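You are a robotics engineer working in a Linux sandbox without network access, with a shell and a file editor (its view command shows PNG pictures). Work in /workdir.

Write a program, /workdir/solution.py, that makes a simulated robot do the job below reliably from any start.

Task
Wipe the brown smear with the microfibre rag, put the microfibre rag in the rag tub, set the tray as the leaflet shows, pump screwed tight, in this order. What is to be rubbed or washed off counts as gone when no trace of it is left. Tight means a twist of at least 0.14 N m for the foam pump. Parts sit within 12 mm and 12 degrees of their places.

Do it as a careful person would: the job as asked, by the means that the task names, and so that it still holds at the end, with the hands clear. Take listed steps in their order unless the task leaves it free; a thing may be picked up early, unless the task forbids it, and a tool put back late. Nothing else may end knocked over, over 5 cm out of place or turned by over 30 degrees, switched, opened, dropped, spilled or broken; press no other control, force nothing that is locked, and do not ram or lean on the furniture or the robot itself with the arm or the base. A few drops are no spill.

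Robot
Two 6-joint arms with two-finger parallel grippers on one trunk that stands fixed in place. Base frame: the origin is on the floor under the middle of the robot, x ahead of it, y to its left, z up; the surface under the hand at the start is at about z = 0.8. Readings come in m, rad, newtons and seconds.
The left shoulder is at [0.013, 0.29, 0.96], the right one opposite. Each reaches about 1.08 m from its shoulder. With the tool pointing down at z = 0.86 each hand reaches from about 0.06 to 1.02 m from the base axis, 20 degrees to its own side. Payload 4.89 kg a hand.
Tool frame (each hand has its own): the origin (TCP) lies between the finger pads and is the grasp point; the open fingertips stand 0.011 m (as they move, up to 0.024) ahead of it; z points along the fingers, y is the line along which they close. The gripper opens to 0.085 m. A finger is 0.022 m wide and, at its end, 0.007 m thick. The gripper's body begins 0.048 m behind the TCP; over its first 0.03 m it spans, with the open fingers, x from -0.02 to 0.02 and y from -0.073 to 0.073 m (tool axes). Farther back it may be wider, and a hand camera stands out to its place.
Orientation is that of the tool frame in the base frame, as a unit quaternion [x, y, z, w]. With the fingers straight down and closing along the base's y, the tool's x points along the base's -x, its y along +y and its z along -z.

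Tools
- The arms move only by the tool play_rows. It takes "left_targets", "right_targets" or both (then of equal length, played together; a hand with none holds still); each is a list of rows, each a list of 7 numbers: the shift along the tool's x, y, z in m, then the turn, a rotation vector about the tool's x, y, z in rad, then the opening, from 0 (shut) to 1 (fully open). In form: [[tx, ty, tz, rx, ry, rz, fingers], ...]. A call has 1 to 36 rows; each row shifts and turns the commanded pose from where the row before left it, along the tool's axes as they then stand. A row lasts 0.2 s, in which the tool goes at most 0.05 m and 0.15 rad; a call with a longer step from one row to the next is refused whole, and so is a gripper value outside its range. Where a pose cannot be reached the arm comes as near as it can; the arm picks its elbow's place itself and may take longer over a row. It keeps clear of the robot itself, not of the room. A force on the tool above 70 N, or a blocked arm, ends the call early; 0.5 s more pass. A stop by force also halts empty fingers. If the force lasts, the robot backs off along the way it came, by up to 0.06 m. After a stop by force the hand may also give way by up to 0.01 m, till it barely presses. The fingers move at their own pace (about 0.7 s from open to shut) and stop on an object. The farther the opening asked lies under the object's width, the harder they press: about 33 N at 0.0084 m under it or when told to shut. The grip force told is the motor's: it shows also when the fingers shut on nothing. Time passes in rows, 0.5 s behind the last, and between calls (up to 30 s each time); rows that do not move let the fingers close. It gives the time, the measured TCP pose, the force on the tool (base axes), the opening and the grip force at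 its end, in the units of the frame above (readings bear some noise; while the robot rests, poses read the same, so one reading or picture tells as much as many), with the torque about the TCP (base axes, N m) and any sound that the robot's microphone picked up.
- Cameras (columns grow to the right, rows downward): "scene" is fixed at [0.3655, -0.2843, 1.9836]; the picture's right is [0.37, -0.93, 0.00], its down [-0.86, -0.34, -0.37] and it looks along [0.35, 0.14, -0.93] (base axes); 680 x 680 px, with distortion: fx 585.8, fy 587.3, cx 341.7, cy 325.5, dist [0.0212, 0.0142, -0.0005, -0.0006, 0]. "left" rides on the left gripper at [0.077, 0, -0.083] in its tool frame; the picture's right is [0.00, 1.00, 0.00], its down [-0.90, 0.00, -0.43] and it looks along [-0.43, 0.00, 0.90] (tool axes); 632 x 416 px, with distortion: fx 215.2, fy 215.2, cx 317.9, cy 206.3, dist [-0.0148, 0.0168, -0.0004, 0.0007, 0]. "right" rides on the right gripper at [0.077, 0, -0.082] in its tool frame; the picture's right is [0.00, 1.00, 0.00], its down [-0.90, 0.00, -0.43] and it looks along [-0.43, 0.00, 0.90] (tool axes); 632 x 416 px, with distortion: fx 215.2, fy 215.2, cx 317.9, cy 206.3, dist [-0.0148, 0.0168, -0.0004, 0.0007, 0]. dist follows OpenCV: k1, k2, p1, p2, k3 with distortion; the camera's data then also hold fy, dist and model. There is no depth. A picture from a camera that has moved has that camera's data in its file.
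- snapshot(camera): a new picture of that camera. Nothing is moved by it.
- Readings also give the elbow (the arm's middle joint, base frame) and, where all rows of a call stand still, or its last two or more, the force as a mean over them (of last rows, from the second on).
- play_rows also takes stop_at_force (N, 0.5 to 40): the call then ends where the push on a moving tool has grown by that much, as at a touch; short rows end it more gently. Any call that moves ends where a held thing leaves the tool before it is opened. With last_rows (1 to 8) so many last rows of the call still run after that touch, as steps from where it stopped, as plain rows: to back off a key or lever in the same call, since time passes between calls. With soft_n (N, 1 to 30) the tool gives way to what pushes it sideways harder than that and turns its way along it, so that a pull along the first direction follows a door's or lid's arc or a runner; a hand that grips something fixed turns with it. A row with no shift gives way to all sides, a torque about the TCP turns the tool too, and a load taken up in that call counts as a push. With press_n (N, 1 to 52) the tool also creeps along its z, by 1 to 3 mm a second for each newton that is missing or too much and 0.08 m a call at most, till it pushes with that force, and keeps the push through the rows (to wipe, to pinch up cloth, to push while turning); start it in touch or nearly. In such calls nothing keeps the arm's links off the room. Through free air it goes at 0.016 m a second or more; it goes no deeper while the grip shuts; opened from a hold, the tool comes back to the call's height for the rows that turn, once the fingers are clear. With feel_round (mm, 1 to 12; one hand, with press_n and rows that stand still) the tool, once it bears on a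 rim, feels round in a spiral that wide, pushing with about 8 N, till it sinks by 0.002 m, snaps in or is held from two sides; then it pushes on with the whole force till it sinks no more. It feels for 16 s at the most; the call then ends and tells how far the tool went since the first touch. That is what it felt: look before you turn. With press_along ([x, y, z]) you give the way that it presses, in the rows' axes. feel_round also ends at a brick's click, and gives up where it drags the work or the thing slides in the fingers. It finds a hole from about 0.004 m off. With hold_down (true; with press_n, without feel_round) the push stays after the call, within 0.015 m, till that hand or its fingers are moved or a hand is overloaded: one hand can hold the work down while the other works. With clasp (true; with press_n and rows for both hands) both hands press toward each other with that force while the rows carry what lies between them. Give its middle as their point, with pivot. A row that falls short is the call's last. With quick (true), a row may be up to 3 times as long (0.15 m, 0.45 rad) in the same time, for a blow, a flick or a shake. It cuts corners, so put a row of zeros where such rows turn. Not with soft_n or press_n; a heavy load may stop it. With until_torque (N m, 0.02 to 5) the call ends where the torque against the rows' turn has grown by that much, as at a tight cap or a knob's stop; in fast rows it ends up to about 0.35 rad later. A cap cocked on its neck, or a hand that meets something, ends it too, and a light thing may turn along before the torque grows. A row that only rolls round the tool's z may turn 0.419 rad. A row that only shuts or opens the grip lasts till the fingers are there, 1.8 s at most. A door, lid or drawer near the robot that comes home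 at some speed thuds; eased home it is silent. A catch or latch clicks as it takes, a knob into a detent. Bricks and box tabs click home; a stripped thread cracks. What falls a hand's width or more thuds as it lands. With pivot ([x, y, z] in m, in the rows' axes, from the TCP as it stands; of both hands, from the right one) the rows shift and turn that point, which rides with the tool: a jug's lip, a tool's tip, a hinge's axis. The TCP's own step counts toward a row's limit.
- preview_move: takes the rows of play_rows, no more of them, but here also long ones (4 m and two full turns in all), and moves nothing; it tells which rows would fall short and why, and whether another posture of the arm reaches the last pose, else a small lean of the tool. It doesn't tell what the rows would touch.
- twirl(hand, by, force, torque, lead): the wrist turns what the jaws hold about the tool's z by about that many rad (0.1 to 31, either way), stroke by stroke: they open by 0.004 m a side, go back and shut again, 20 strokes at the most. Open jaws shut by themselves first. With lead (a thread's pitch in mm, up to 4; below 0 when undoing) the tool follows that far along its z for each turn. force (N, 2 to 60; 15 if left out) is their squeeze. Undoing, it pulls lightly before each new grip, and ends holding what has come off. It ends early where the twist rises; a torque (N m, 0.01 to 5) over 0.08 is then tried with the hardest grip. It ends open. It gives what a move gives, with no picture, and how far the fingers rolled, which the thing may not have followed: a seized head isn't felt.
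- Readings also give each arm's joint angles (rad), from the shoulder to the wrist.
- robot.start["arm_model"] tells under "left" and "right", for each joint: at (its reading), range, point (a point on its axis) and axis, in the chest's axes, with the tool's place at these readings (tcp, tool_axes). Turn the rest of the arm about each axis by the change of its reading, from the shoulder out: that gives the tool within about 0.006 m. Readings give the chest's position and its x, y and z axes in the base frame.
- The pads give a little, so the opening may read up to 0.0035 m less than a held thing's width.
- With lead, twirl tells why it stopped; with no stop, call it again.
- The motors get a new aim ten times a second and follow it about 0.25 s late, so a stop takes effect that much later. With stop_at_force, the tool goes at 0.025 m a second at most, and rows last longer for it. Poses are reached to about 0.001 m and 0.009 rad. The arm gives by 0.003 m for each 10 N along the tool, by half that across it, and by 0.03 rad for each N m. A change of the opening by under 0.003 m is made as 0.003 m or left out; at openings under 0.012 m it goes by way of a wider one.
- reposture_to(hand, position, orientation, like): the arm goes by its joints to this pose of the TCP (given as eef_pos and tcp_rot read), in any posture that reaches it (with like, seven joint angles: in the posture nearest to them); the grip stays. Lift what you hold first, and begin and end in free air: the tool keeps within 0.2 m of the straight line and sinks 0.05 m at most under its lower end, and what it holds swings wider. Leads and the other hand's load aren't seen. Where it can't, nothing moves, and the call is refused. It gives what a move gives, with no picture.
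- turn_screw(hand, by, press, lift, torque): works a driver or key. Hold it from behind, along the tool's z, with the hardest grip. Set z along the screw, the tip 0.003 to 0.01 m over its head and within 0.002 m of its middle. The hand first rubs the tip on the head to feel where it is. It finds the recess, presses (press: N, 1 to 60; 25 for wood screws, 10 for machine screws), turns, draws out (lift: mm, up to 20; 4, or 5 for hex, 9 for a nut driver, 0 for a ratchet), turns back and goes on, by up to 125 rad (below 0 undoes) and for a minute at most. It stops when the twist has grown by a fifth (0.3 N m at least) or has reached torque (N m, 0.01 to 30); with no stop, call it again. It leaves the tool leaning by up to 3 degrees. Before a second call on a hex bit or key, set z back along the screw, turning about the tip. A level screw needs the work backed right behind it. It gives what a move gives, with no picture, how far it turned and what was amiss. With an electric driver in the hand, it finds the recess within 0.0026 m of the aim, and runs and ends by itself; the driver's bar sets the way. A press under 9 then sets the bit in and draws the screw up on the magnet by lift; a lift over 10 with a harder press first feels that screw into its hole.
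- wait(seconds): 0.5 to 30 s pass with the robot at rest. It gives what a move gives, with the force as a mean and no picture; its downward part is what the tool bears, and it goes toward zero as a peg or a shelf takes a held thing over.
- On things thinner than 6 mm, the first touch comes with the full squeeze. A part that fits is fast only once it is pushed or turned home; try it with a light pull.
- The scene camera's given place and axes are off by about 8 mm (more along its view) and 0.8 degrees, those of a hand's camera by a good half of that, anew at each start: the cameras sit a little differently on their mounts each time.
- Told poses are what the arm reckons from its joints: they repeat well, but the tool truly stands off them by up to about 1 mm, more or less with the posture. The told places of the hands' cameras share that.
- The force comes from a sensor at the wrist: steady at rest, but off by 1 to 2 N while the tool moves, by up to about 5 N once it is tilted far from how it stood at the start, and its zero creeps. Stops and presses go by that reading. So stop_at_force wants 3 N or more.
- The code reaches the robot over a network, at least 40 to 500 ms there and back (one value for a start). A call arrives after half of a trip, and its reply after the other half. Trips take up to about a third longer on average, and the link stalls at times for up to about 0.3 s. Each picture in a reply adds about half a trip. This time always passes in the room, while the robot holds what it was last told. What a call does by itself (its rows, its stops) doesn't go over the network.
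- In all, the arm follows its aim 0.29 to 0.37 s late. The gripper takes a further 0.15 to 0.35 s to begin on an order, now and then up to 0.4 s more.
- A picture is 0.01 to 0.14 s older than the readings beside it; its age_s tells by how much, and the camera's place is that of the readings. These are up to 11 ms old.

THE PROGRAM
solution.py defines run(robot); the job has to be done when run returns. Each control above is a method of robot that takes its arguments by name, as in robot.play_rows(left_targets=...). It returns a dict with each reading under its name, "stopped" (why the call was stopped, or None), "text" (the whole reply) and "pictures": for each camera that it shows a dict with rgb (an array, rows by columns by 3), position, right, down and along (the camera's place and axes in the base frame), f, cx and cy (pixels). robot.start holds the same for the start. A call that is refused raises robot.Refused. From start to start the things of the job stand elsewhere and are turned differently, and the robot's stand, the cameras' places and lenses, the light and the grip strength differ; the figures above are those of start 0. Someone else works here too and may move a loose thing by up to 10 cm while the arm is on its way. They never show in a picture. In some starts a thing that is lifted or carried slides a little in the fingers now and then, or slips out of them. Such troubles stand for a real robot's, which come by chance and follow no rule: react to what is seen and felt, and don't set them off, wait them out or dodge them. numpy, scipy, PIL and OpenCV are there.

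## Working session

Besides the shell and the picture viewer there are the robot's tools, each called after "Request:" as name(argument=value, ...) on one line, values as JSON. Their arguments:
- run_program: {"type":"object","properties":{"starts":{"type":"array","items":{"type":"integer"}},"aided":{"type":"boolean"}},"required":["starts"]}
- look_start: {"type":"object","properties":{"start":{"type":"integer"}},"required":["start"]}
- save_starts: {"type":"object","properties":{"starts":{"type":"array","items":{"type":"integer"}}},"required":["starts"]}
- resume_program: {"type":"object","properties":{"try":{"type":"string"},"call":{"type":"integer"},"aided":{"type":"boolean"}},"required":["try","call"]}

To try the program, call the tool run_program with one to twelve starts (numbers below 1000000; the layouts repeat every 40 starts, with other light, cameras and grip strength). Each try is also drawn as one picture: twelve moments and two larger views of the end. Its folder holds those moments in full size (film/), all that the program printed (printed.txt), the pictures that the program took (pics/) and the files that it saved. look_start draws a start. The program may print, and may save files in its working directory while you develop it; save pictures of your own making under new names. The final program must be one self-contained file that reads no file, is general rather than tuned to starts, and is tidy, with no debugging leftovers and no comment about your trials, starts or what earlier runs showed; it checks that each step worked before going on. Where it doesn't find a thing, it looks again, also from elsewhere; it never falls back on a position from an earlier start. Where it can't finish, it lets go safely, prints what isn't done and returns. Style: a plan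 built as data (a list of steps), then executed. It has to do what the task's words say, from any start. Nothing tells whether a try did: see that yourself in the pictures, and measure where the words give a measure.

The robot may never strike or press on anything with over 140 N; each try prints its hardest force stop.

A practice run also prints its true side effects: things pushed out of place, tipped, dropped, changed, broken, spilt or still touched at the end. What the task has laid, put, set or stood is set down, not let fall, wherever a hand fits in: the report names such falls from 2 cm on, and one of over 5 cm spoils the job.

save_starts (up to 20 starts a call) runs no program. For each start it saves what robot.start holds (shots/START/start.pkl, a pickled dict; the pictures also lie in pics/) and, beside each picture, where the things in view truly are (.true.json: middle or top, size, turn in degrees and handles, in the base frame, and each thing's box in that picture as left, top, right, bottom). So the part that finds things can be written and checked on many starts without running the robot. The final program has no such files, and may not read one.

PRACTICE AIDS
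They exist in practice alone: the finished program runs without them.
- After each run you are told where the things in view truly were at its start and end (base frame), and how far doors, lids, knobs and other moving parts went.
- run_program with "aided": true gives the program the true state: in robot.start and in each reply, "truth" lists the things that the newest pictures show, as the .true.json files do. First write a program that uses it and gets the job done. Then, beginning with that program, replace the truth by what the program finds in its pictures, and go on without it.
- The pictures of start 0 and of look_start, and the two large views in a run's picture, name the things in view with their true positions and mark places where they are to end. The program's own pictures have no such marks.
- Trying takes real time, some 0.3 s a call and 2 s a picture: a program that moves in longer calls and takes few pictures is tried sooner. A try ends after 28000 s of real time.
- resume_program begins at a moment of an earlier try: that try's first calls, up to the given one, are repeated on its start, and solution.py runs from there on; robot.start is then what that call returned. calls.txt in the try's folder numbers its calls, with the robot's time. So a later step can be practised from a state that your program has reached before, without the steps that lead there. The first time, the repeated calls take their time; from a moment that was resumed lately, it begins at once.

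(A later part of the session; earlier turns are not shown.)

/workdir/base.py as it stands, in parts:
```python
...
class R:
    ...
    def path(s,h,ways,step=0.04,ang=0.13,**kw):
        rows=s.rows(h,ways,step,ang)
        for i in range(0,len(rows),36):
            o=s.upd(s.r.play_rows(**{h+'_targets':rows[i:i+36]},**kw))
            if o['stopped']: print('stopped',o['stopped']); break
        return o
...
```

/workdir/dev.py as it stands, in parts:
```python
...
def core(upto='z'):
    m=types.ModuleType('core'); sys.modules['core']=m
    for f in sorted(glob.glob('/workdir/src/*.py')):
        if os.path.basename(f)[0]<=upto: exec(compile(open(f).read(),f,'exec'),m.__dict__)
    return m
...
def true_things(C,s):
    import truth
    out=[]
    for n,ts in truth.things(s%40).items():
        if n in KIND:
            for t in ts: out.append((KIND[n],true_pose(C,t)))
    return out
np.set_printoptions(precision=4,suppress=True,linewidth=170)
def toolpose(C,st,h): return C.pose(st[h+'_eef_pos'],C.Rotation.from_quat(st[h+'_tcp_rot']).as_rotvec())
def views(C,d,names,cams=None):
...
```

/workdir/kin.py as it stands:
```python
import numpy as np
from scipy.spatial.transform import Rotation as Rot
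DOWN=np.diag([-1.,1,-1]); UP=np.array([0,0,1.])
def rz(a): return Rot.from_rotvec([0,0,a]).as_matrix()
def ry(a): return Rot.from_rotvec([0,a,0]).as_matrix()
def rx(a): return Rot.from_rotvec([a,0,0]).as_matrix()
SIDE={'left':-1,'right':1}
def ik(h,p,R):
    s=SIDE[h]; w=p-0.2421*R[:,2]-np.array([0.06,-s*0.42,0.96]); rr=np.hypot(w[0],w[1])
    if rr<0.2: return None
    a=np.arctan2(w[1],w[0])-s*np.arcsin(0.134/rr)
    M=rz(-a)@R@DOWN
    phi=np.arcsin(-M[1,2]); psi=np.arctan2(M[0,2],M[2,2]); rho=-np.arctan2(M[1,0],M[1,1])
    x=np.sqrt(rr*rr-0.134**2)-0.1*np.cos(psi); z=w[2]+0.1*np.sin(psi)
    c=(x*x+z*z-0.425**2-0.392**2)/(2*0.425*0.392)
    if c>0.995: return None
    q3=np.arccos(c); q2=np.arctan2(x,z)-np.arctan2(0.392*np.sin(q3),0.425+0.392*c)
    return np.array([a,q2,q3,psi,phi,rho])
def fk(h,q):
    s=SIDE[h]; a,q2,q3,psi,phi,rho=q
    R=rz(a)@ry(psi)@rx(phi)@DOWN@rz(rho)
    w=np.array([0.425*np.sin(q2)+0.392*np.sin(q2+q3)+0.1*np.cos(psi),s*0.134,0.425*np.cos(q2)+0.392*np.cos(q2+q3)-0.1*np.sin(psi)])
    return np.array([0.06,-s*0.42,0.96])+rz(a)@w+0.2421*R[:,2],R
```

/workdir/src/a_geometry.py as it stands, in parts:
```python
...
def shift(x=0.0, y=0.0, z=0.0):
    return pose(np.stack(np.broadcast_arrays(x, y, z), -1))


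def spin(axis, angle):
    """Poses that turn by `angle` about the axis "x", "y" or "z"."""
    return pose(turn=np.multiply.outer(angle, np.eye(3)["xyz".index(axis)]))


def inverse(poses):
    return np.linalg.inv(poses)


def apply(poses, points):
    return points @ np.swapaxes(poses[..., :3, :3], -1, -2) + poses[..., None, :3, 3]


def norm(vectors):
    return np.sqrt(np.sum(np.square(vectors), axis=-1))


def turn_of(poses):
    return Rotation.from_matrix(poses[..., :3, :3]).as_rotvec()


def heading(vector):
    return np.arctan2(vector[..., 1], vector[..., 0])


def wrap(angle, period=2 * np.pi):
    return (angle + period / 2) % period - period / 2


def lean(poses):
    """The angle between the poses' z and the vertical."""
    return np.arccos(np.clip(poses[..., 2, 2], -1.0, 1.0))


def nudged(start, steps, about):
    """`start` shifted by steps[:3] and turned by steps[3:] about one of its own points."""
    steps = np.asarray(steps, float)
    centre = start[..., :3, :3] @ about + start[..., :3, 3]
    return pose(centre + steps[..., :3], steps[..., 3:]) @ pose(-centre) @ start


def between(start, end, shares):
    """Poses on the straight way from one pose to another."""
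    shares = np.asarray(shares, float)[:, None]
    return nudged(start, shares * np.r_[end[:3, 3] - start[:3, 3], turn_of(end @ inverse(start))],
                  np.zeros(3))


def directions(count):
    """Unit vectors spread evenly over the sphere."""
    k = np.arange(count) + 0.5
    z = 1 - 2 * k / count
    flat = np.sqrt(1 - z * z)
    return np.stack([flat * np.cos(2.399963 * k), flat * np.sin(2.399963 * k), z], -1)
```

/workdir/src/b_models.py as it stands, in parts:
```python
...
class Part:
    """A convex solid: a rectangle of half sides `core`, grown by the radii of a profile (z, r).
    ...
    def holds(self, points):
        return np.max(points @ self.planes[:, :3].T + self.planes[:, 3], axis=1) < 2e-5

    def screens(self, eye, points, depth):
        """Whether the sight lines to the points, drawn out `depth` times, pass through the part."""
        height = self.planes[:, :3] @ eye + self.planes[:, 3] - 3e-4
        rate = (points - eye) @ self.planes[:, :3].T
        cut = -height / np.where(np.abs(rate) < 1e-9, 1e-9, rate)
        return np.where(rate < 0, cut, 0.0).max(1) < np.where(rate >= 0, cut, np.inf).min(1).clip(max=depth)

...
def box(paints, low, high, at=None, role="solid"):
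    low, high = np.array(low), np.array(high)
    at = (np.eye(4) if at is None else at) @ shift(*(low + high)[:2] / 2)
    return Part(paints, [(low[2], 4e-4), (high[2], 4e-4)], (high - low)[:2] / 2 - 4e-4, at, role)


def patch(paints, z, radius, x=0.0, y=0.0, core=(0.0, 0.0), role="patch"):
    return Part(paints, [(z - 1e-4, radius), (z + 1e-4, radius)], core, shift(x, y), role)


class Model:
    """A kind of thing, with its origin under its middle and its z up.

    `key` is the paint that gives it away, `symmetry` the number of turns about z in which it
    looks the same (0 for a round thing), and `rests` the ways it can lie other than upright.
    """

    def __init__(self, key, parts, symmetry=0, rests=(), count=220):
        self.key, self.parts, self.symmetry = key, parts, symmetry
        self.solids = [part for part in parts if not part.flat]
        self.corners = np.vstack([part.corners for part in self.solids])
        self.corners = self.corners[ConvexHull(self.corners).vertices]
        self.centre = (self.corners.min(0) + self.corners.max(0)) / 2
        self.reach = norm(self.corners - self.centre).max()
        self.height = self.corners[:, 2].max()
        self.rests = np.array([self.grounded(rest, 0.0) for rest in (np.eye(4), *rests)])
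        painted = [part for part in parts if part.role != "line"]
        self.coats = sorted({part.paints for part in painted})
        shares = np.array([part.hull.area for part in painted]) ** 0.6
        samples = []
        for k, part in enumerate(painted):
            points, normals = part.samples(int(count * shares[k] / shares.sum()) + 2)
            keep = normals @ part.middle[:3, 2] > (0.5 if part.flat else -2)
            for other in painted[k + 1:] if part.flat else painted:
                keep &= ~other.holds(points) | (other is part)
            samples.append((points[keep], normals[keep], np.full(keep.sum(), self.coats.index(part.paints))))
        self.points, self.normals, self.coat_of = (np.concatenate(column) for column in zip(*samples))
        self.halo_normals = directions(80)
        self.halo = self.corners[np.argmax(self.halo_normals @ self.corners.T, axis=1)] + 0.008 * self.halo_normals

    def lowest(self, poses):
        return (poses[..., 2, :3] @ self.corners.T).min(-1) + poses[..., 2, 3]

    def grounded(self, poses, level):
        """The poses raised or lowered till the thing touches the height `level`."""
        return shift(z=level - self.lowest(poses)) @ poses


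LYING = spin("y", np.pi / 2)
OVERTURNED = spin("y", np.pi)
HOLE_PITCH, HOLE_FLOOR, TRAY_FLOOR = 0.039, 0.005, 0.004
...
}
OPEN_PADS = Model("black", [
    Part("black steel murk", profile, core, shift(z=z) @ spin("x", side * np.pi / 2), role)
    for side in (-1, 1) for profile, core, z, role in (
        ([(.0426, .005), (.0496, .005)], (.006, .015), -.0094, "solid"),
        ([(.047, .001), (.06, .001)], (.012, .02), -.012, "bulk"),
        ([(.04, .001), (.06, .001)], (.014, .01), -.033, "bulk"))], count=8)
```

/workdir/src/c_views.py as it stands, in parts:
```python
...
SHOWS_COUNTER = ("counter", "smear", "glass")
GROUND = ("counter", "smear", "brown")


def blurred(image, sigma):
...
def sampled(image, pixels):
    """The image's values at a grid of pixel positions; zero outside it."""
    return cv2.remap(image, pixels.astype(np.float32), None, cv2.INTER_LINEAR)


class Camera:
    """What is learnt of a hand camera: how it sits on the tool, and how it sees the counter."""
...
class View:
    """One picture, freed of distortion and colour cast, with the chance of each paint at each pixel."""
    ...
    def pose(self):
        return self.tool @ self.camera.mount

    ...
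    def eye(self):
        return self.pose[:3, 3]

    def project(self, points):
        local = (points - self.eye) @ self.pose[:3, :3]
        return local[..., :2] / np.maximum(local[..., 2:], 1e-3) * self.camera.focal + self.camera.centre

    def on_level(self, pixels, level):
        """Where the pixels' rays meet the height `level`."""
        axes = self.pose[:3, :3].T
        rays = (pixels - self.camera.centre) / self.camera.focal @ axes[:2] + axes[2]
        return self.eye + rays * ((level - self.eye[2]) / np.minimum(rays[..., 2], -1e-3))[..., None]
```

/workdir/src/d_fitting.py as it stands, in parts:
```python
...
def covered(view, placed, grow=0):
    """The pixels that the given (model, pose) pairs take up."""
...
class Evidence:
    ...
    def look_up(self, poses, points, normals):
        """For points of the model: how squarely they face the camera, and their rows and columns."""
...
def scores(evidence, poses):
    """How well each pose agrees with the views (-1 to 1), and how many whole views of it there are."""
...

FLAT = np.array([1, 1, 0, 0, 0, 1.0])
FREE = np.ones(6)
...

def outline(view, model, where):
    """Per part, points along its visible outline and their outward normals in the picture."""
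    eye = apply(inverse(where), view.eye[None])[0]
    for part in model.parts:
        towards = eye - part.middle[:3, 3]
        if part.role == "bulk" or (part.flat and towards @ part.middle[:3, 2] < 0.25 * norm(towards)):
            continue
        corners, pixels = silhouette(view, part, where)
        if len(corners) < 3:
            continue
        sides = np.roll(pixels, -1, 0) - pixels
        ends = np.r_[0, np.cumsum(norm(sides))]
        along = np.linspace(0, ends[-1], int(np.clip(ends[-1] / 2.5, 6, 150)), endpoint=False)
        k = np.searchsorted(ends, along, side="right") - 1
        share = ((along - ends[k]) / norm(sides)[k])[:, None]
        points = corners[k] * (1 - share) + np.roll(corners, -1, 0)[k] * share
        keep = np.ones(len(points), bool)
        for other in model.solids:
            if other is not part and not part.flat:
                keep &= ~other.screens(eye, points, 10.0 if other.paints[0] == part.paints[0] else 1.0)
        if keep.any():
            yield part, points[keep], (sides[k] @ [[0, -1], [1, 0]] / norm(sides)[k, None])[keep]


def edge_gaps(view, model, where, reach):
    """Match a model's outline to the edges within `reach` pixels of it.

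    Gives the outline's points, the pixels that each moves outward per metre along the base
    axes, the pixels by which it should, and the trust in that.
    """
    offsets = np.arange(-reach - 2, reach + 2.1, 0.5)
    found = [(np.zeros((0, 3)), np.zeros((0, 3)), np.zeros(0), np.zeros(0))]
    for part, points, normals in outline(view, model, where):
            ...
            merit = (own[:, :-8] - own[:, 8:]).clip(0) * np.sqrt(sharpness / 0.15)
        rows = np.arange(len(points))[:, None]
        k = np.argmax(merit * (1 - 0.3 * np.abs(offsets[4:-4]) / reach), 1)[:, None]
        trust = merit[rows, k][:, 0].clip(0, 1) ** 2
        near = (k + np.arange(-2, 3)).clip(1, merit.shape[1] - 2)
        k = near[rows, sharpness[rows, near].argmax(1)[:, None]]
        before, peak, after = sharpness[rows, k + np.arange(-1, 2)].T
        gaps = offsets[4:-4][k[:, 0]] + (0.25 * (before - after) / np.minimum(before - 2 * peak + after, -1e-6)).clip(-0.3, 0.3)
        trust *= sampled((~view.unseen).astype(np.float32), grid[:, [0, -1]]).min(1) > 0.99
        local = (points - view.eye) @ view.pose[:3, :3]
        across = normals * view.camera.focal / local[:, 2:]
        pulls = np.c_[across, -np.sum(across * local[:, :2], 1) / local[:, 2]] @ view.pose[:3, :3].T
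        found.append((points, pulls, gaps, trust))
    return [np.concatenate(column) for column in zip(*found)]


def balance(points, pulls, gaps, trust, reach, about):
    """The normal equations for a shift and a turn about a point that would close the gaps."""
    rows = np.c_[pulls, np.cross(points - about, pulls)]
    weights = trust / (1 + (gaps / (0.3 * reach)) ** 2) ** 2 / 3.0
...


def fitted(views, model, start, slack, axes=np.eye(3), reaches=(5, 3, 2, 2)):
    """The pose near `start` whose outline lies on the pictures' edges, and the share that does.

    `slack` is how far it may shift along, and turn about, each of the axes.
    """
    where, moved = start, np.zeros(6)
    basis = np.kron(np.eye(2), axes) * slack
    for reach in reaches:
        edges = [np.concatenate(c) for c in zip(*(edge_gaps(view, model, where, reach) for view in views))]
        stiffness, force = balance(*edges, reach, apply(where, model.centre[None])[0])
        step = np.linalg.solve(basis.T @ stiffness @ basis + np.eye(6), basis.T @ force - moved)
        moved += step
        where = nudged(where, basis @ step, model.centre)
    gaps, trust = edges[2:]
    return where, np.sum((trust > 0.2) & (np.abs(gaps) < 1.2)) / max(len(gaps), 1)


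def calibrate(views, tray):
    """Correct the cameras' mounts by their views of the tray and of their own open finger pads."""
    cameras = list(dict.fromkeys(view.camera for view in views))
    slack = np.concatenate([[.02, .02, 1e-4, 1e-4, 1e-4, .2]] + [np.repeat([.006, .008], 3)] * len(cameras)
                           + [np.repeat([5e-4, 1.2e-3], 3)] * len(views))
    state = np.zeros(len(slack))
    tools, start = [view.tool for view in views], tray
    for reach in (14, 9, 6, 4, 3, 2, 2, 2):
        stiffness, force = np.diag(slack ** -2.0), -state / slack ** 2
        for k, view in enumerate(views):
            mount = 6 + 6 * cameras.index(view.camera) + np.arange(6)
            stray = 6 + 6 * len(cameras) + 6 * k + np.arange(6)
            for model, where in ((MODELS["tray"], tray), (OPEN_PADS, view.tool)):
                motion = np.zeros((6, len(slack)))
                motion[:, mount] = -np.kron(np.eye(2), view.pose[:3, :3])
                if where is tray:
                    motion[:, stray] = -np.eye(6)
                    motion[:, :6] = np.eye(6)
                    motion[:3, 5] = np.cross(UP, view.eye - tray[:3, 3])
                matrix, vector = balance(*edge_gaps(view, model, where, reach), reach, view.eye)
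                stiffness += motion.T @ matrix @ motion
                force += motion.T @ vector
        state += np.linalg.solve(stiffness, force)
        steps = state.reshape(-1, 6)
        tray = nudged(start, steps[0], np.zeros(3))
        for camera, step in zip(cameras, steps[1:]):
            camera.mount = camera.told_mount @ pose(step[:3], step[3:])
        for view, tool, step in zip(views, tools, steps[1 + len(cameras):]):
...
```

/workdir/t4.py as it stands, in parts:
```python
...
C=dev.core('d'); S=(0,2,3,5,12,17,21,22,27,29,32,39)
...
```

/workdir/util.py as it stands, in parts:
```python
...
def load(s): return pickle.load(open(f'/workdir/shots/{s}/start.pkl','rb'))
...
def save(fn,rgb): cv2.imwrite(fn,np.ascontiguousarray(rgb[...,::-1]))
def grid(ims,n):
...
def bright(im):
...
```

View /workdir/v/a.png

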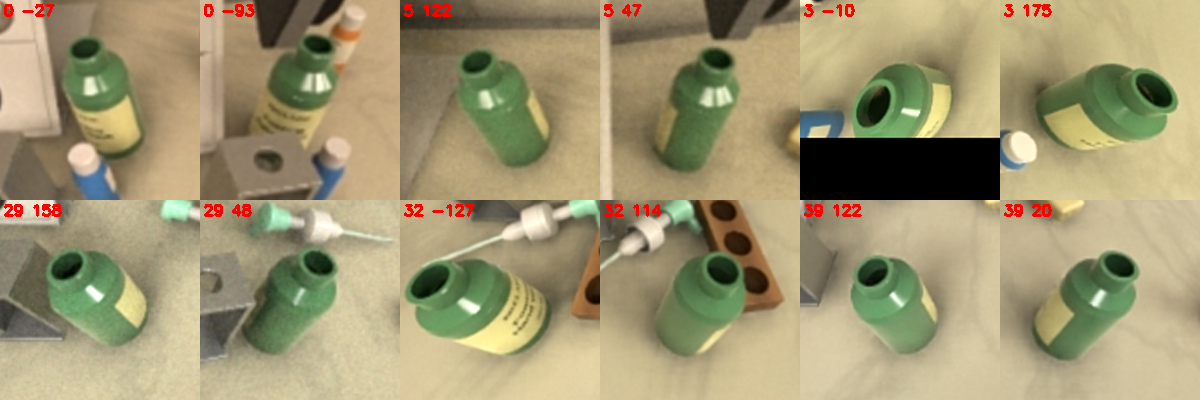

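View /workdir/v/leaf.png

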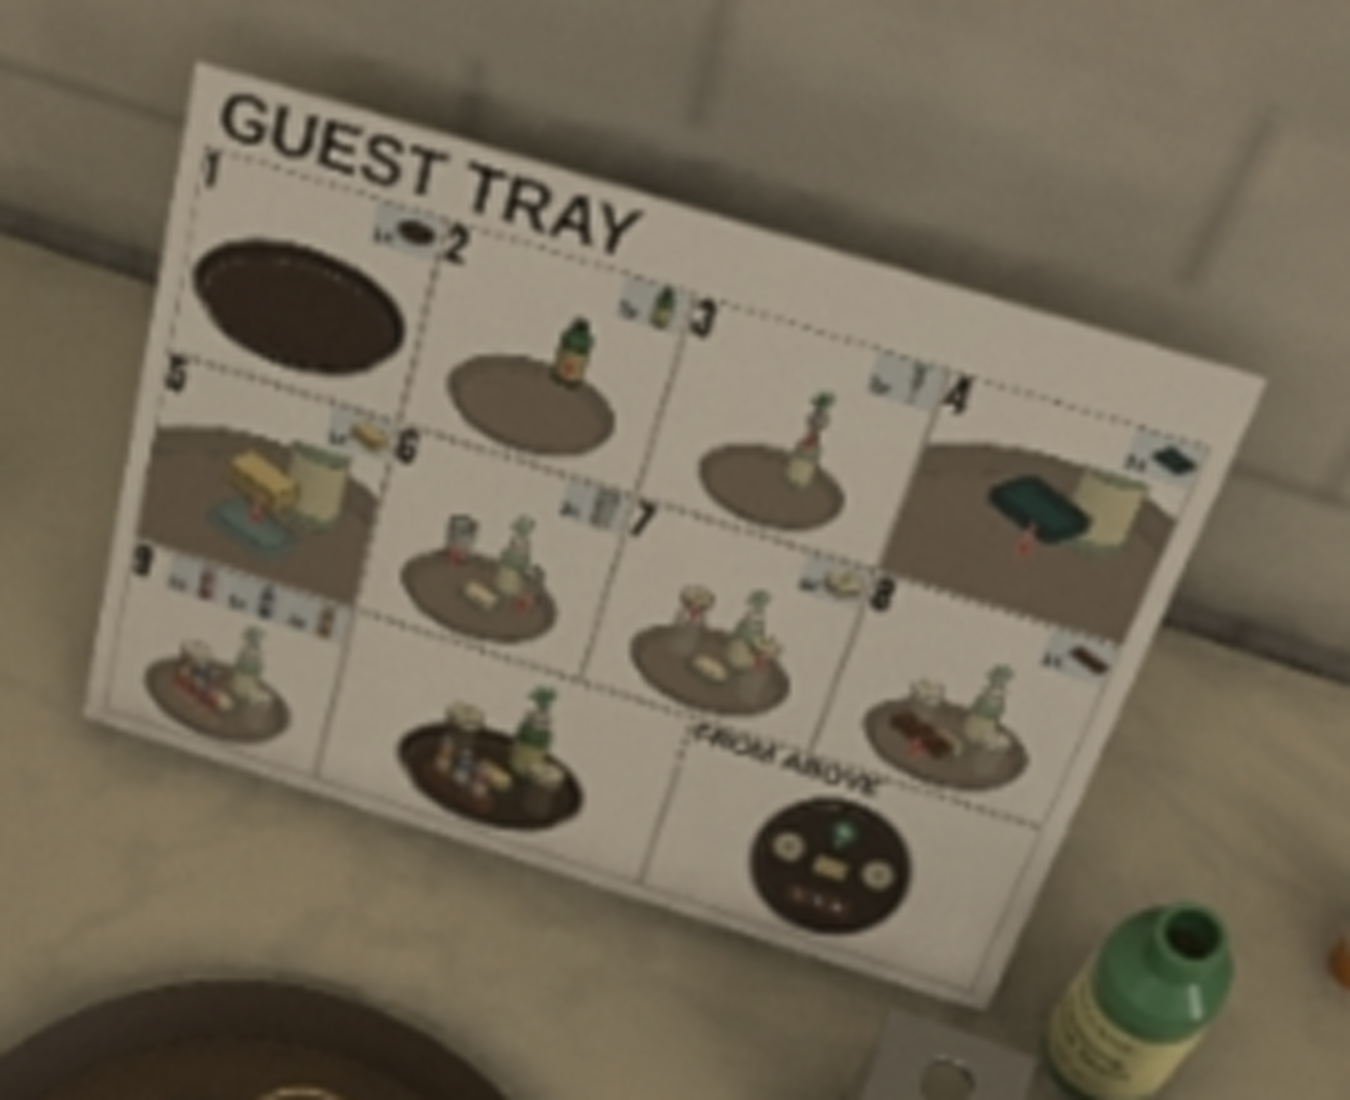

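```bash
cd /workdir
cat > t8.py <<'E'
import dev,pickle; from util import *
import t4; C=t4.C; cal=pickle.load(open('cal2.pkl','rb'))
acc={}
for s in t4.S:
    vs,cams=dev.views(C,f'runs/013_start{s}','L0 R0 R1 R2 R3'.split())
    for h in cams: cams[h].mount=cal[s][h]
    tt=dev.true_things(C,s)
    for k,T in tt:
        if k not in('bottle','orange','blue','pink'): continue
        r,H=(.027,.1) if k=='bottle' else (.0135,.066)
        az,z=np.meshgrid(np.radians(np.arange(360)),np.linspace(H,0,int(H*2000)))
        N=np.stack([np.cos(az),np.sin(az),0*az],-1); P=C.apply(T,N*r+z[...,None]*C.UP); N=N@T[:3,:3].T
        for v in vs:
            d=v.eye-P; f=((N*d).sum(-1)/C.norm(d)-.3).clip(0)/C.norm(d)**2
            uv=v.project(P); w=f*C.sampled((~C.covered(v,[(C.MODELS[j],W) for j,W in tt if W is not T and j not in('tray',) and C.norm(W[:3,3]-v.eye)<C.norm(T[:3,3]-v.eye)])).astype(np.float32),uv)
            a=acc.setdefault(k,[0,0]); a[0]=a[0]+C.sampled(v.colour,uv)*w[...,None]; a[1]=a[1]+w[...,None]
ims=[np.clip(a[0]/(a[1]+1e-6)*150,0,255).astype(np.uint8) for a in acc.values()]
for k,a in acc.items():
    im=a[0]/(a[1]+1e-6); n=len(im); print(k,'label',im[n//2-25:n//2-15,150:210].mean((0,1)),'body',im[n//2,:30].mean(0))
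    ch=1 if k!='blue' else 0; ch=0 if k=='bottle' else ch
    row=im[n//2-10:n//2+20,:,ch].mean(0); m=row>(row.max()+row.min())/2; print('  az',np.flatnonzero(m)[[0,-1]])
    col=im[:,140:220,ch].mean(1)[8:]; m=col>(col.max()+col.min())/2; print('  z',(n-8-np.flatnonzero(m)[[0,-1]])/2)
a=grid(ims,4); b=grid([ld(f'runs/013_start{s}/{n}.pkl')['cam']['rgb'][:,:360] for s,n in((0,'R0'),(0,'R1'),(5,'R0'),(5,'R1'))],4)
save('v/a.png',np.vstack([a,bright(b)]))
E
python t8.py; grep -n "grip\|width" runs/012_start0/solution.py | tail -12; cat runs/012_start0/printed.txt | head -50
```

```text
bottle label [0.8666 0.8809 0.7538] body [0.3938 0.5389 0.4447]
  az [ 72 283]
  z [78.5 16.5]
orange label [0.6977 0.6963 0.7021] body [0.7482 0.4972 0.274 ]
  az [ 70 271]
  z [57. 25.]
blue label [0.7625 0.7632 0.7562] body [0.2792 0.4438 0.713 ]
  az [ 69 292]
  z [56.5  0.5]
pink label [0.8276 0.8202 0.8068] body [0.6971 0.424  0.5339]
  az [ 86 296]
  z [56.5  0.5]
12:        s.open={h:min(1,s.st[h+'_width']/0.085) for h in('left','right')}
35:    def grip(s,h,w,**kw):
44:        st=s.st; print(tag,'t',st['time'],h,st[h+'_eef_pos'],'F',st[h+'_contact_force'],'T',st[h+'_ft_torque'],'w',st[h+'_width'],st[h+'_grasp_force'])
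57:np.set_printoptions(precision=4,suppress=True,linewidth=160)
62:    r.grip(L,0.085); r.go(L,r.pose(L)[0]-0.1*r.pose(L)[1][:,2]+[0,0,0.03]); r.grip(H,0.085); r.go(H,r.pose(H)[0]+[0,0,0.1])
66:        jgo(r,h,[p[0]-0.02,p[1],zs],Q); r.go(h,p-0.05*Q[:,2]); r.snap(h,name.split()[-1]+'0'); r.go(h,p); r.grip(h,wg); r.say(h,name)
68:        r.go(h,q-[0,0,0.01],stop_at_force=force); r.say(h,'set'); print('   want',q); r.grip(h,w2); r.go(h,r.pose(h)[0]-0.04*Q2[:,2]); r.go(h,[q[0]-0.04,q[1],zs]); rep(name)
tooth glass t 331.8 left [0.8843, 0.1309, 0.8674] F [-0.1, -0.4, 0.3] T [0.11, -0.05, 0.02] w 0.0496 10.4
stopped stopped in row 1 (left hand): the force on the tool changed by as much as was asked; the commanded pose now lies on the row's line, as far along as the tool got
set t 341.5 left [0.719, -0.0562, 0.8713] F [-0.6, -0.8, 1.2] T [0.12, -0.04, 0.01] w 0.0496 11.0
   want [ 0.718 -0.056  0.872]
   tooth glass [([0.718, -0.056, 0.847], -58.0, 0), ([0.99, 0.126, 0.843], 9.0, 0)]
glass cover t 353.7 left [0.4512, 0.2503, 0.8221] F [-0.5, 0.0, 0.0] T [0.03, -0.07, -0.02] w 0.0568 10.3
stopped stopped in row 2 (left hand): the force on the tool changed by as much as was asked; the commanded pose now lies on the row's line, as far along as the tool got
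set t 363.8 left [0.7204, -0.0544, 0.9098] F [-0.1, 0.0, 0.3] T [0.03, -0.02, -0.01] w 0.0568 10.5
   want [ 0.7205 -0.055   0.897 ]
   glass cover [([0.45, 0.35, 0.808], -66.0, 0), ([0.721, -0.054, 0.892], -146.0, 20)]
miniature block t 381.8 right [0.6985, -0.3935, 0.8229] F [0.4, -0.3, 0.1] T [0.04, 0.07, 0.0] w 0.042 32.4
stopped stopped in row 1 (right hand): the force on the tool changed by as much as was asked; the commanded pose now lies on the row's line, as far along as the tool got
set t 391.7 right [0.6182, -0.1518, 0.827] F [0.6, -0.6, 1.1] T [0.07, 0.08, 0.01] w 0.042 32.3
   want [ 0.618 -0.152  0.827]
   miniature block [([0.618, -0.151, 0.816], -89.0, 0)]
face gel miniature t 405.5 right [0.5215, -0.4057, 0.8805] F [0.9, -0.3, 0.1] T [0.05, 0.12, 0.0] w 0.0269 33.1
stopped stopped in row 1 (right hand): the force on the tool changed by as much as was asked; the commanded pose now lies on the row's line, as far along as the tool got
set t 414.4 right [0.6204, -0.1909, 0.8893] F [1.0, -0.5, 1.8] T [0.08, 0.06, 0.01] w 0.0269 33.0
   want [ 0.62  -0.191  0.888]
   face gel miniature [([0.621, -0.191, 0.85], 45.0, 0)]
china dish t 426.2 right [0.6959, -0.5408, 0.8165] F [1.2, -0.9, -0.1] T [0.12, 0.15, 0.03] w 0.078 26.3
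stopped stopped in row 2 (right hand): the force on the tool changed by as much as was asked; the commanded pose now lies on the row's line, as far along as the tool got
set t 437.4 right [0.6997, -0.15, 0.8205] F [1.1, 0.1, 1.2] T [-0.03, 0.17, 0.02] w 0.078 25.7
   want [ 0.7  -0.15  0.82]
   china dish [([0.7, -0.15, 0.812], 91.0, 0)]
guest soap t 451.3 right [0.7234, -0.6766, 0.829] F [0.9, -1.2, 2.5] T [0.18, 0.11, 0.01] w 0.06 19.6
stopped stopped in row 1 (right hand): the force on the tool changed by as much as was asked; the commanded pose now lies on the row's line, as far along as the tool got
set t 462.9 right [0.7009, -0.1503, 0.8386] F [1.0, -0.1, 1.5] T [0.03, 0.2, 0.0] w 0.06 19.2
   want [ 0.7   -0.15   0.836]
   guest soap [([0.701, -0.15, 0.819], 92.0, 0)]
t 213.44395756721497
```

View /workdir/v/a.png

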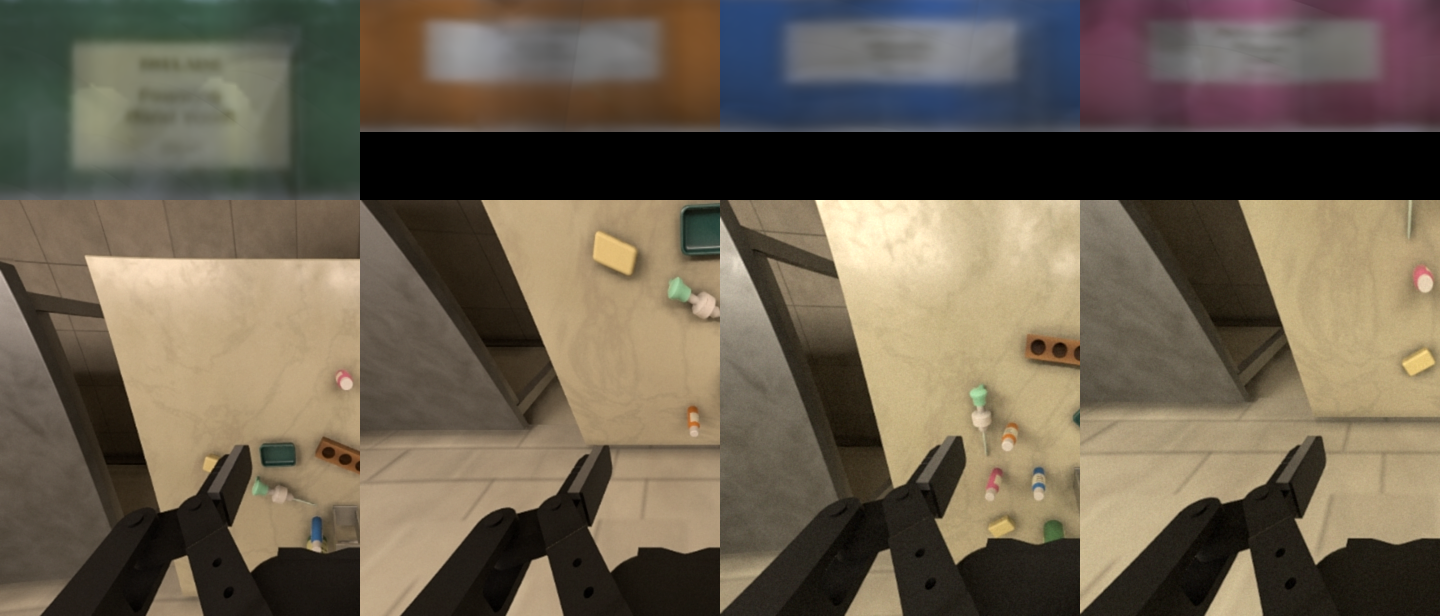

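```bash
cd /workdir; cp -r src src_old; python - <<'E'
import re
p='src/b_models.py'; s=open(p).read()
s=s.replace('''    def screens(self, eye''','''    def distance(self, points):
        """How far the points lie outside the part, taken at its greatest radius throughout."""
        local = np.abs((points - self.middle[:3, 3]) @ self.middle[:3, :3])
        x, y = (local[:, :2] - self.core).T
        side = np.hypot(x.clip(0), y.clip(0)) + np.maximum(x, y).clip(max=0) - self.radius
        if self.wall:
            side = np.maximum(side, -side - self.wall)
        end = local[:, 2] - self.half_height
        return np.hypot(side.clip(0), end.clip(0)) + np.maximum(side, end).clip(max=0)

    def screens(self, eye''')
i=s.index('class Model:')
s=s[:i]+'''class Model:
    """A kind of thing, with its origin under its middle and its z up.

    `key` is the paint that gives it away, `symmetry` the number of turns about z in which it
    looks the same (0 for a round thing), and `rests` the ways it can lie other than upright.
    A `label` (radius, lower edge, upper edge) is wrapped round the side that faces -x.
    """

    def __init__(self, key, parts, symmetry=0, rests=(), label=None, count=220):
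        self.key, self.parts, self.symmetry, self.label = key, parts, symmetry, label
        self.solids = [part for part in parts if not part.flat]
        self.corners = np.vstack([part.corners for part in self.solids])
        self.corners = self.corners[ConvexHull(self.corners).vertices]
        self.centre = (self.corners.min(0) + self.corners.max(0)) / 2
        self.reach = norm(self.corners - self.centre).max()
        self.height = self.corners[:, 2].max()
        self.rests = np.array([self.grounded(rest, 0.0) for rest in (np.eye(4), *rests)])
        painted = [part for part in parts if part.role != "line"]
        self.coats = sorted({part.paints for part in painted})
        shares = np.array([part.hull.area for part in painted]) ** 0.6
        samples = []
        for k, part in enumerate(painted):
            points, normals = part.samples(int(count * shares[k] / shares.sum()) + 2)
            keep = normals @ part.middle[:3, 2] > (0.5 if part.flat else -2)
            for other in painted[k + 1:] if part.flat else painted:
                keep &= ~other.holds(points) | (other is part)
            if label and "label" not in part.paints:
                keep &= (points[:, 2] < label[1]) | (points[:, 2] > label[2])
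            samples.append((points[keep], normals[keep], np.full(keep.sum(), self.coats.index(part.paints))))
        self.points, self.normals, self.coat_of = (np.concatenate(column) for column in zip(*samples))
        self.halo_normals = directions(80)
        extremes = self.corners[np.argmax(self.halo_normals @ self.corners.T, axis=1)]
        self.halo = extremes + 0.008 * self.halo_normals
        self.shell = np.vstack([np.unique(extremes, axis=0), self.points[::len(self.points) // 40]])

    def lowest(self, poses):
        return (poses[..., 2, :3] @ self.corners.T).min(-1) + poses[..., 2, 3]

    def grounded(self, poses, level):
        """The poses raised or lowered till the thing touches the height `level`."""
        return shift(z=level - self.lowest(poses)) @ poses

    def middle(self, poses):
        return poses[..., :3, :3] @ self.centre + poses[..., :3, 3]

    def alike(self, where):
        """The poses in which the thing would look as it does in this one."""
        return where @ spin("z", np.linspace(0, 2 * np.pi, self.symmetry or 24, endpoint=False))

    def error(self, where, goal):
        """The distance and the angle by which a pose misses a goal, leaving symmetry aside."""
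        turns = turn_of(inverse(self.alike(goal)) @ where)
        angle = norm(turns).min() if self.symmetry else lean(inverse(goal) @ where)
        return norm(self.middle(where) - self.middle(goal)), angle


LYING = spin("y", np.pi / 2)
HOLE_PITCH, HOLE_FLOOR, TRAY_FLOOR, DISH_FLOOR = 0.04, 0.005, 0.004, 0.004
LABEL_SPAN = np.radians(112)
BOTTLE_MARK, GLASS_MARK, BLOCK_MARK = (.0848, 0.0), (.0176, .089), (-.0794, 0.0)


def miniature(paint):
    return Model(paint, [Part(paint, [(0, .0125), (.002, .0134), (.06, .0134), (.065, .0105)]),
                         Part("white card", [(.066, .01), (.082, .01)])],
                 symmetry=1, rests=[LYING], label=(.0135, .025, .057), count=200)


MODELS = {
    "tray": Model("brown", [
        Part("brown", [(0, .145), (.022, .1536)], wall=.015),
        Part("brown", [(0, .14), (TRAY_FLOOR, .14)], role="bulk"),
        patch("gold", TRAY_FLOOR, .0302, *BOTTLE_MARK, role="line"),
        patch("gold", TRAY_FLOOR, .0302, *GLASS_MARK, role="line"),
        patch("gold", TRAY_FLOOR, .0302, GLASS_MARK[0], -GLASS_MARK[1], role="line"),
        patch("gold", TRAY_FLOOR, .004, core=(.0268, .0385), role="line"),
        patch("gold", TRAY_FLOOR, .004, *BLOCK_MARK, core=(.0202, .0612), role="line")], symmetry=1, count=400),
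    "tub": Model("blue", [
        Part("blue", [(0, .008), (.044, .015)], (.099, .059), wall=.007),
        Part("blue", [(0, .008), (.004, .008)], (.099, .059), role="bulk")], symmetry=2, count=400),
    "leaflet": Model("white", [
        box("white card", (0, -.211, 0), (.003, .211, .309), spin("y", 0.515)),
        box("white card", (.006, -.211, 0), (.19, .211, .002), role="bulk"),
        box("white card", (0, -.211, 0), (.002, .211, .268), shift(.188) @ spin("y", -0.13), "bulk")],
        symmetry=1, count=900),
    "stand": Model("steel", [
        box("steel", (-.0245, -.0275, .099), (.0245, .0275, .102)),
        box("steel", (-.0245, -.0275, 0), (.0245, -.0245, .102)),
        box("steel", (-.0245, .0245, 0), (.0245, .0275, .102)),
        box("steel", (-.0295, -.0295, 0), (.0295, .0295, .003))], symmetry=2),
    "bottle": Model("green", [
        Part("green label", [(0, .0247), (.003, .027), (.087, .027)]),
        Part("green", [(.087, .027), (.0964, .0246), (.1056, .015)]),
        Part("green", [(.1056, .0141), (.1245, .0141)], wall=.003)],
        symmetry=1, rests=[LYING], label=(.027, .016, .078)),
    "pump": Model("mint", [
        Part("tube glass", [(0, .0022), (.07, .0022)]),
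        Part("white card", [(.069, .004), (.078, .009), (.093, .009)]),
        Part("white card", [(.093, .0183), (.1145, .0183), (.119, .012)]),
        Part("white card", [(.119, .0063), (.137, .0063)]),
        Part("mint", [(.137, .0103), (.151, .0115)]),
        Part("mint", [(.151, .0115), (.157, .0157), (.162, .0145), (.165, .009)]),
        Part("mint", [(.01, .005), (.0345, .004)], at=shift(z=.158) @ LYING)],
        symmetry=1, rests=[spin("y", np.radians(78)), spin("x", np.radians(93)), spin("x", np.radians(-93))]),
    "dish": Model("teal", [
        Part("teal", [(0, .006), (.014, .009), (.016, .008)], (.0185, .03), wall=.004),
        Part("teal", [(0, .005), (DISH_FLOOR, .005)], (.0185, .03), role="bulk")], symmetry=2, count=300),
    "soap": Model("yellow", [
        Part("yellow", [(0, .0015), (.0013, .0045), (.0045, .0058), (.017, .0058), (.0205, .0045), (.0218, .0015)],
             (.013, .024))], symmetry=2, rests=[LYING], count=140),
    "glass": Model("glass", [Part("glass murk", [(0, .0223), (.085, .0258)], wall=.003)], rests=[spin("y", 1.53)]),
    "cover": Model("leaf", [
        Part("card white", [(0, .029), (.016, .029)], role="bulk"),
        patch("card white", .016, .029), patch("leaf", .0162, .0079),
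        patch("leaf", .0162, .0177, role="line")]),
    "block": Model("wood", [box("wood", (-.021, -.0625, 0), (.021, .0625, .024))]
                   + [patch("hole", .024, .0142, y=k * HOLE_PITCH) for k in (-1, 0, 1)],
                   symmetry=2, rests=[LYING], count=300),
    "orange": miniature("orange"), "blue": miniature("blue"), "pink": miniature("pink"),
}
'''+s[s.index('OPEN_PADS = '):]
open(p,'w').write(s)

p='src/d_fitting.py'; s=open(p).read()
i=s.index('FLAT = np.array'); j=s.index('def outline(')
s=s[:i]+'''def freedom(shifts, turns, axes=np.eye(3)):
    """The motions (columns: shift and turn) that are a given size along and about each of the axes."""
    return np.kron(np.eye(2), axes) * np.concatenate(np.broadcast_arrays(shifts, turns, np.zeros(3))[:2])


def climb(evidence, poses, motions, allowed=None, rounds=6):
    """The best pose that ever smaller random motions lead to from the given ones."""
    def rate(tried):
        return scores(evidence, tried)[0] - (0 if allowed is None else 2 * ~allowed(tried))

    values = rate(poses)
    for k in range(rounds):
        keep = np.argsort(-values)[:max(3, 24 >> k)]
        steps = 0.7 ** k * RANDOM.normal(size=(240 // len(keep), len(keep), 6)) @ motions.T
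        steps[0] = 0
        tried = nudged(poses[keep], steps, evidence[0].model.centre)
        values = rate(tried.reshape(-1, 4, 4)).reshape(steps.shape[:2])
        poses, values = tried[values.argmax(0), np.arange(len(keep))], values.max(0)
    return poses[values.argmax()]


def label_to_front(evidence, where):
    """The pose turned about its z so that the model's label lies where its own colour is missing."""
    radius, low, high = evidence[0].model.label
    angles = np.linspace(0, 2 * np.pi, 120, endpoint=False)
    normals = np.tile(np.c_[np.cos(angles), np.sin(angles), 0 * angles], (9, 1))
    points = radius * normals + np.repeat(np.linspace(low + 0.004, high - 0.004, 9), 120)[:, None] * UP
    votes = np.zeros(120)
    for entry in evidence:
        facing, rows, columns = entry.look_up(where[None], points, normals)
        weight = (facing - 0.35).clip(0) / norm(entry.view.eye - where[:3, 3]) ** 2
        votes += (weight * (entry.layers[-1, rows, columns] - 2 * entry.layers[-2, rows, columns])).reshape(9, -1).sum(0)
    agreement = (np.abs(wrap(angles - angles[:, None] - np.pi)) < LABEL_SPAN) @ votes
    belief = np.exp((agreement - agreement.max()) / (0.01 * np.abs(votes).sum() + 1e-9))
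    return where @ spin("z", np.angle(belief @ np.exp(1j * angles)))


'''+s[j:]
i=s.index('def fitted('); j=s.index('def calibrate(')
s=s[:i]+'''def fitted(evidence, start, motions, reaches=(5, 3, 2, 2)):
    """The pose within about `motions` of `start` whose outline lies on the pictures' edges."""
    where, moved, model = start, np.zeros(6), evidence[0].model
    for reach in reaches:
        edges = zip(*(edge_gaps(entry.view, model, where, reach, entry.seen) for entry in evidence))
        stiffness, force = balance(*map(np.concatenate, edges), reach, model.middle(where))
        step = np.linalg.solve(motions.T @ stiffness @ motions + np.eye(6), motions.T @ force - moved)
        moved += step
        where = nudged(where, motions @ step, model.centre)
    return where


def marks_aligned(views, tray):
    """The tray's pose turned to where its printed marks show best."""
    turned = tray @ spin("z", np.radians(np.arange(-30, 31, 3)) - heading(tray[:3, 0]))
    return max(turned, key=lambda where: sum(
        edge_gaps(view, MODELS["tray"], where, 2, ~view.unseen)[3].sum() for view in views))


'''+s[j:]
s=s.replace('def edge_gaps(view, model, where, reach):','def edge_gaps(view, model, where, reach, seen):')
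s=s.replace('sampled((~view.unseen).astype(np.float32), grid[:, [0, -1]]).min(1) > 0.99','sampled(seen.view(np.uint8), grid[rows, k + [0, 4, 8]]).min(1)')
s=s.replace('''            for model, where in ((MODELS["tray"], tray), (OPEN_PADS, view.tool)):''','''            for model, where, unseen in ((MODELS["tray"], tray, view.unseen), (OPEN_PADS, view.tool, view.camera.blind)):''')
s=s.replace('edge_gaps(view, model, where, reach), reach, view.eye)','edge_gaps(view, model, where, reach, ~unseen), reach, view.eye)')
open(p,'w').write(s)

p='src/c_views.py'; s=open(p).read()
s=s.replace('''    def on_level(self''','''    def hide_behind(self, centres, radii):
        """Mark the pixels that the given balls cover as unseen."""
        mask = np.zeros(self.camera.shape, np.uint8)
        for centre, radius in zip(centres, radii):
            if (centre - self.eye) @ self.pose[:3, 2] > radius:
                outline = cv2.convexHull(self.project(centre + radius * BALL).clip(-4000, 4000).astype(np.int32))
                cv2.fillConvexPoly(mask, outline, 1)
        self.unseen |= mask > 0

    def on_level(self''')
s=s.replace('''GROUND = ("counter", "smear", "brown")
''','''GROUND = ("counter", "smear", "brown")
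BALL = directions(150)
''')
open(p,'w').write(s)
E
cat > src/e_arms.py <<'E'


# ------------------------------------------------------------------ arms

SIDE = {"left": 1.0, "right": -1.0}
UPPER_ARM, FOREARM, WRIST_ASIDE, WRIST_AHEAD, HAND_LENGTH = 0.425, 0.392, 0.134, 0.1, 0.2421
FULL_OPENING, ROLL_LIMIT = 0.085, 3.0
ROW_SHIFT, ROW_TURN, MOST_ROWS = 0.045, 0.14, 36
DOWN = spin("y", np.pi)

# Balls (x, y, z, radius) that fill the hand: a finger's, from the middle of its tip's inner
# edge, and those of the body, the camera and the wrist, from the TCP.
FINGER_BALLS = np.array([(x, .004, z, .0045) for x in (-.0068, 0, .0068) for z in (-.0042, -.012, -.02)]
                        + [(x, y, z, r) for x in (-.004, .004)
                           for y, z, r in ((.008, -.03, .008), (.014, -.044, .013), (.021, -.056, .013))])
BODY_BALLS = np.array([(0, y, -.069, .022) for y in (-.053, -.027, 0, .027, .053)]
                      + [(.082, 0, -.094, .027), (.05, 0, -.11, .022), (0, 0, -.1, .043), (0, 0, -.145, .043),
                         (0, 0, -.19, .043), (0, 0, -HAND_LENGTH, .058)])
ARM_RADII = np.repeat([0.062, 0.055, 0.055, 0.05], [4, 7, 2, 1])
HAND_RADII = np.concatenate([FINGER_BALLS[:, 3], FINGER_BALLS[:, 3], BODY_BALLS[:, 3]])
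BALL_RADII = np.concatenate([HAND_RADII, ARM_RADII])


def other(hand):
    return HANDS[1 - HANDS.index(hand)]


def fingertip(width):
    """How far ahead of the TCP the fingers end at this opening."""
    return np.sqrt(0.0575 ** 2 - (width / 2 - 0.0057) ** 2) - 0.033


def hand_balls(width):
    """The centres of the hand's balls in the tool's frame."""
    tip = np.stack(np.broadcast_arrays(0.0, width / 2, fingertip(width)), -1)
    finger = FINGER_BALLS[:, :3] + tip[..., None, :]
    body = np.broadcast_to(BODY_BALLS[:, :3], finger.shape[:-2] + (len(BODY_BALLS), 3))
    return np.concatenate([finger, finger * [1, -1, 1], body], -2)


class Posture:
    """How an arm stands, elbow up, for each of a batch of tool poses.

    `ease` is below 0 where the arm cannot take the pose, and 1 where it is far from all limits.
    """

    def __init__(self, hand, tools):
        self.side, self.tools = SIDE[hand], tools
        self.shoulder = np.array([0.06, 0.42 * self.side, 0.96])
        self.wrist = tools[..., :3, 3] - HAND_LENGTH * tools[..., :3, 2]
        flat = norm((self.wrist - self.shoulder)[..., :2]).clip(0.15)
        pan = heading(self.wrist - self.shoulder) + self.side * np.arcsin(WRIST_ASIDE / flat)
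        self.ahead = np.stack([np.cos(pan), np.sin(pan), 0 * pan], -1)
        self.aside = np.cross(UP, self.ahead)
        sideways = np.einsum("...i,...ij->...j", self.aside, tools[..., :3, :3])
        self.pitch = np.arctan2(-np.sum(self.ahead * tools[..., :3, 2], -1), -tools[..., 2, 2])
        self.roll = np.arctan2(sideways[..., 0], sideways[..., 1])
        self.out = np.sqrt(flat ** 2 - WRIST_ASIDE ** 2) - WRIST_AHEAD * np.cos(self.pitch)
        self.rise = self.wrist[..., 2] - self.shoulder[2] + WRIST_AHEAD * np.sin(self.pitch)
        self.span = np.hypot(self.out, self.rise)
        self.ease = np.minimum.reduce([
            (0.811 - self.span) / 0.03, (flat - 0.25) / 0.05, (ROLL_LIMIT - np.abs(self.roll)) / 0.3,
            (0.95 - np.abs(sideways[..., 2])) / 0.1, (1.5 - np.abs(self.pitch)) / 0.2,
            (1.4 - np.abs(pan)) / 0.2, (self.wrist[..., 0] - 0.22) / 0.05]).clip(max=1)

    def balls(self, width):
        """The centres of the balls that fill the hand and the arm."""
        cosine = (self.span ** 2 + UPPER_ARM ** 2 - FOREARM ** 2) / (2 * UPPER_ARM * self.span)
        slope = (np.arctan2(self.rise, self.out) + np.arccos(cosine.clip(-1, 1)))[..., None]
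        elbow = self.shoulder + UPPER_ARM * (np.cos(slope) * self.ahead + np.sin(slope) * UP)
        end = self.shoulder + self.out[..., None] * self.ahead + self.rise[..., None] * UP
        inward = -self.side * WRIST_ASIDE * self.aside
        arm = ([self.shoulder + inward + (elbow - self.shoulder) * k / 4 for k in range(1, 5)]
               + [elbow + (end - elbow) * k / 6 for k in range(7)]
               + [end + inward / 2, end + inward, (end + inward + self.wrist) / 2])
        return np.concatenate([apply(self.tools, hand_balls(width)), np.stack(arm, -2)], -2)


def paced(way, pace=ROW_SHIFT):
    """Poses along a way, one row apart, from its first to its last."""
    cost = np.r_[0, np.cumsum(np.maximum(norm(np.diff(way[:, :3, 3], axis=0)) / pace,
                                         norm(turn_of(inverse(way[:-1]) @ way[1:])) / ROW_TURN) + 1e-6)]
    places = np.interp(np.linspace(0, cost[-1], int(cost[-1]) + 2), cost, np.arange(len(way)))
    legs = places.astype(int).clip(max=len(way) - 2)
    return np.array([between(way[k], way[k + 1], [place - k])[0] for k, place in zip(legs, places)])


class Arms:
    """The robot's controls, in terms of poses, with its latest readings."""

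    def __init__(self, robot):
        self.robot, self.readings = robot, dict(robot.start)
        self.opening = {hand: min(self.width(hand), FULL_OPENING) for hand in HANDS}
        self.cameras = {}

    def tool(self, hand):
        return pose(self.readings[hand + "_eef_pos"], Rotation.from_quat(self.readings[hand + "_tcp_rot"]).as_rotvec())

    def width(self, hand):
        return self.readings[hand + "_width"]

    def torque(self, hand):
        return np.array(self.readings[hand + "_ft_torque"])

    def balls(self, hand):
        return Posture(hand, self.tool(hand)).balls(np.clip(self.width(hand), 0, FULL_OPENING))

    def follow(self, hand, poses, **options):
        """Play the rows that lead from each pose to the next. Gives why they were stopped, or None."""
        steps = inverse(poses[:-1]) @ poses[1:]
        rows = np.c_[steps[:, :3, 3], turn_of(steps), np.full(len(steps), self.opening[hand] / FULL_OPENING)]
        for k in range(0, len(rows), MOST_ROWS):
            self.readings.update(self.robot.play_rows(**{hand + "_targets": rows[k:k + MOST_ROWS].tolist()}, **options))
            if self.readings["stopped"]:
                return self.readings["stopped"]
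        return None

    def go(self, hand, *targets, pace=ROW_SHIFT, **options):
        """Move in straight lines through the target poses."""
        ends = [self.tool(hand), *targets]
        legs = [paced(np.array(pair), pace)[1:] for pair in zip(ends, targets)]
        return self.follow(hand, np.concatenate([ends[:1], *legs]), **options)

    def set_fingers(self, hand, width, rows=1, **options):
        self.opening[hand] = float(np.clip(width, 0.0, FULL_OPENING))
        return self.follow(hand, np.array([np.eye(4)] * (rows + 1)), **options)

    def view(self, hand):
        """Take a picture, in which what the robot hides counts as unseen."""
        self.readings.update(self.robot.snapshot(camera=hand))
        picture, tool = self.readings["pictures"][hand], self.tool(hand)
        if hand not in self.cameras:
            self.cameras[hand] = Camera(picture, tool)
        view = View(self.cameras[hand], picture, tool)
        view.hide_behind(self.balls(hand)[:len(HAND_RADII) - 6], HAND_RADII + 0.0005)
        view.hide_behind(self.balls(other(hand)), BALL_RADII + 0.005)
        return view
E
cat > t8.py <<'E'
import dev,pickle,kin; from util import *
C=dev.core('e')
rng=np.random.default_rng(0); err=0
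for k in range(200):
    h=C.HANDS[k%2]; q=np.array([rng.uniform(-.8,.8),rng.uniform(0,.9),rng.uniform(.6,1.8),rng.uniform(-.8,.8),rng.uniform(-.8,.8),rng.uniform(-3,3)])
    p,R=kin.fk(h,q); T=np.eye(4); T[:3,:3]=R; T[:3,3]=p; P=C.Posture(h,T)
    err=max(err,abs(P.roll-q[5]),abs(P.pitch-q[3]))
print(err)
class R: pass
ims=[]
for f,h in (('runs/013_start0/R1.pkl','right'),('runs/012_start0/miniature1.pkl','right'),('runs/010_start0/twol.pkl','left'),('runs/010_start0/twor.pkl','right')):
    e=ld(f); r=R(); r.start=e['st']; r.snapshot=lambda camera:dict(pictures={camera:e['cam']})
    A=C.Arms(r); v=A.view(h); v.camera.mount=pickle.load(open('cal2.pkl','rb'))[0][h]; v=A.view(h)
    print(A.balls(h)[-10],e['st'][h+'_elbow'])
    im=np.clip(v.colour**.6*170,0,255).astype(np.uint8); im[cv2.Canny(v.unseen.astype(np.uint8)*255,50,100)>0]=(255,0,0); ims.append(im)
save('v/a.png',grid(ims,2))
E
python t8.py
```

```text
Traceback (most recent call last):
  File "/workdir/t8.py", line 2, in <module>
    C=dev.core('e')
  File "/workdir/dev.py", line 7, in core
    if os.path.basename(f)[0]<=upto: exec(compile(open(f).read(),f,'exec'),m.__dict__)
                                     ~~~~^^^^^^^^^^^^^^^^^^^^^^^^^^^^^^^^^^^^^^^^^^^^^
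  File "/workdir/src/b_models.py", line 187, in <module>
    OPEN_PADS = Model("black", [
  File "/workdir/src/b_models.py", line 100, in __init__
    self.shell = np.vstack([np.unique(extremes, axis=0), self.points[::len(self.points) // 40]])
                                                         ~~~~~~~~~~~^^^^^^^^^^^^^^^^^^^^^^^^^^
ValueError: slice step cannot be zero
```

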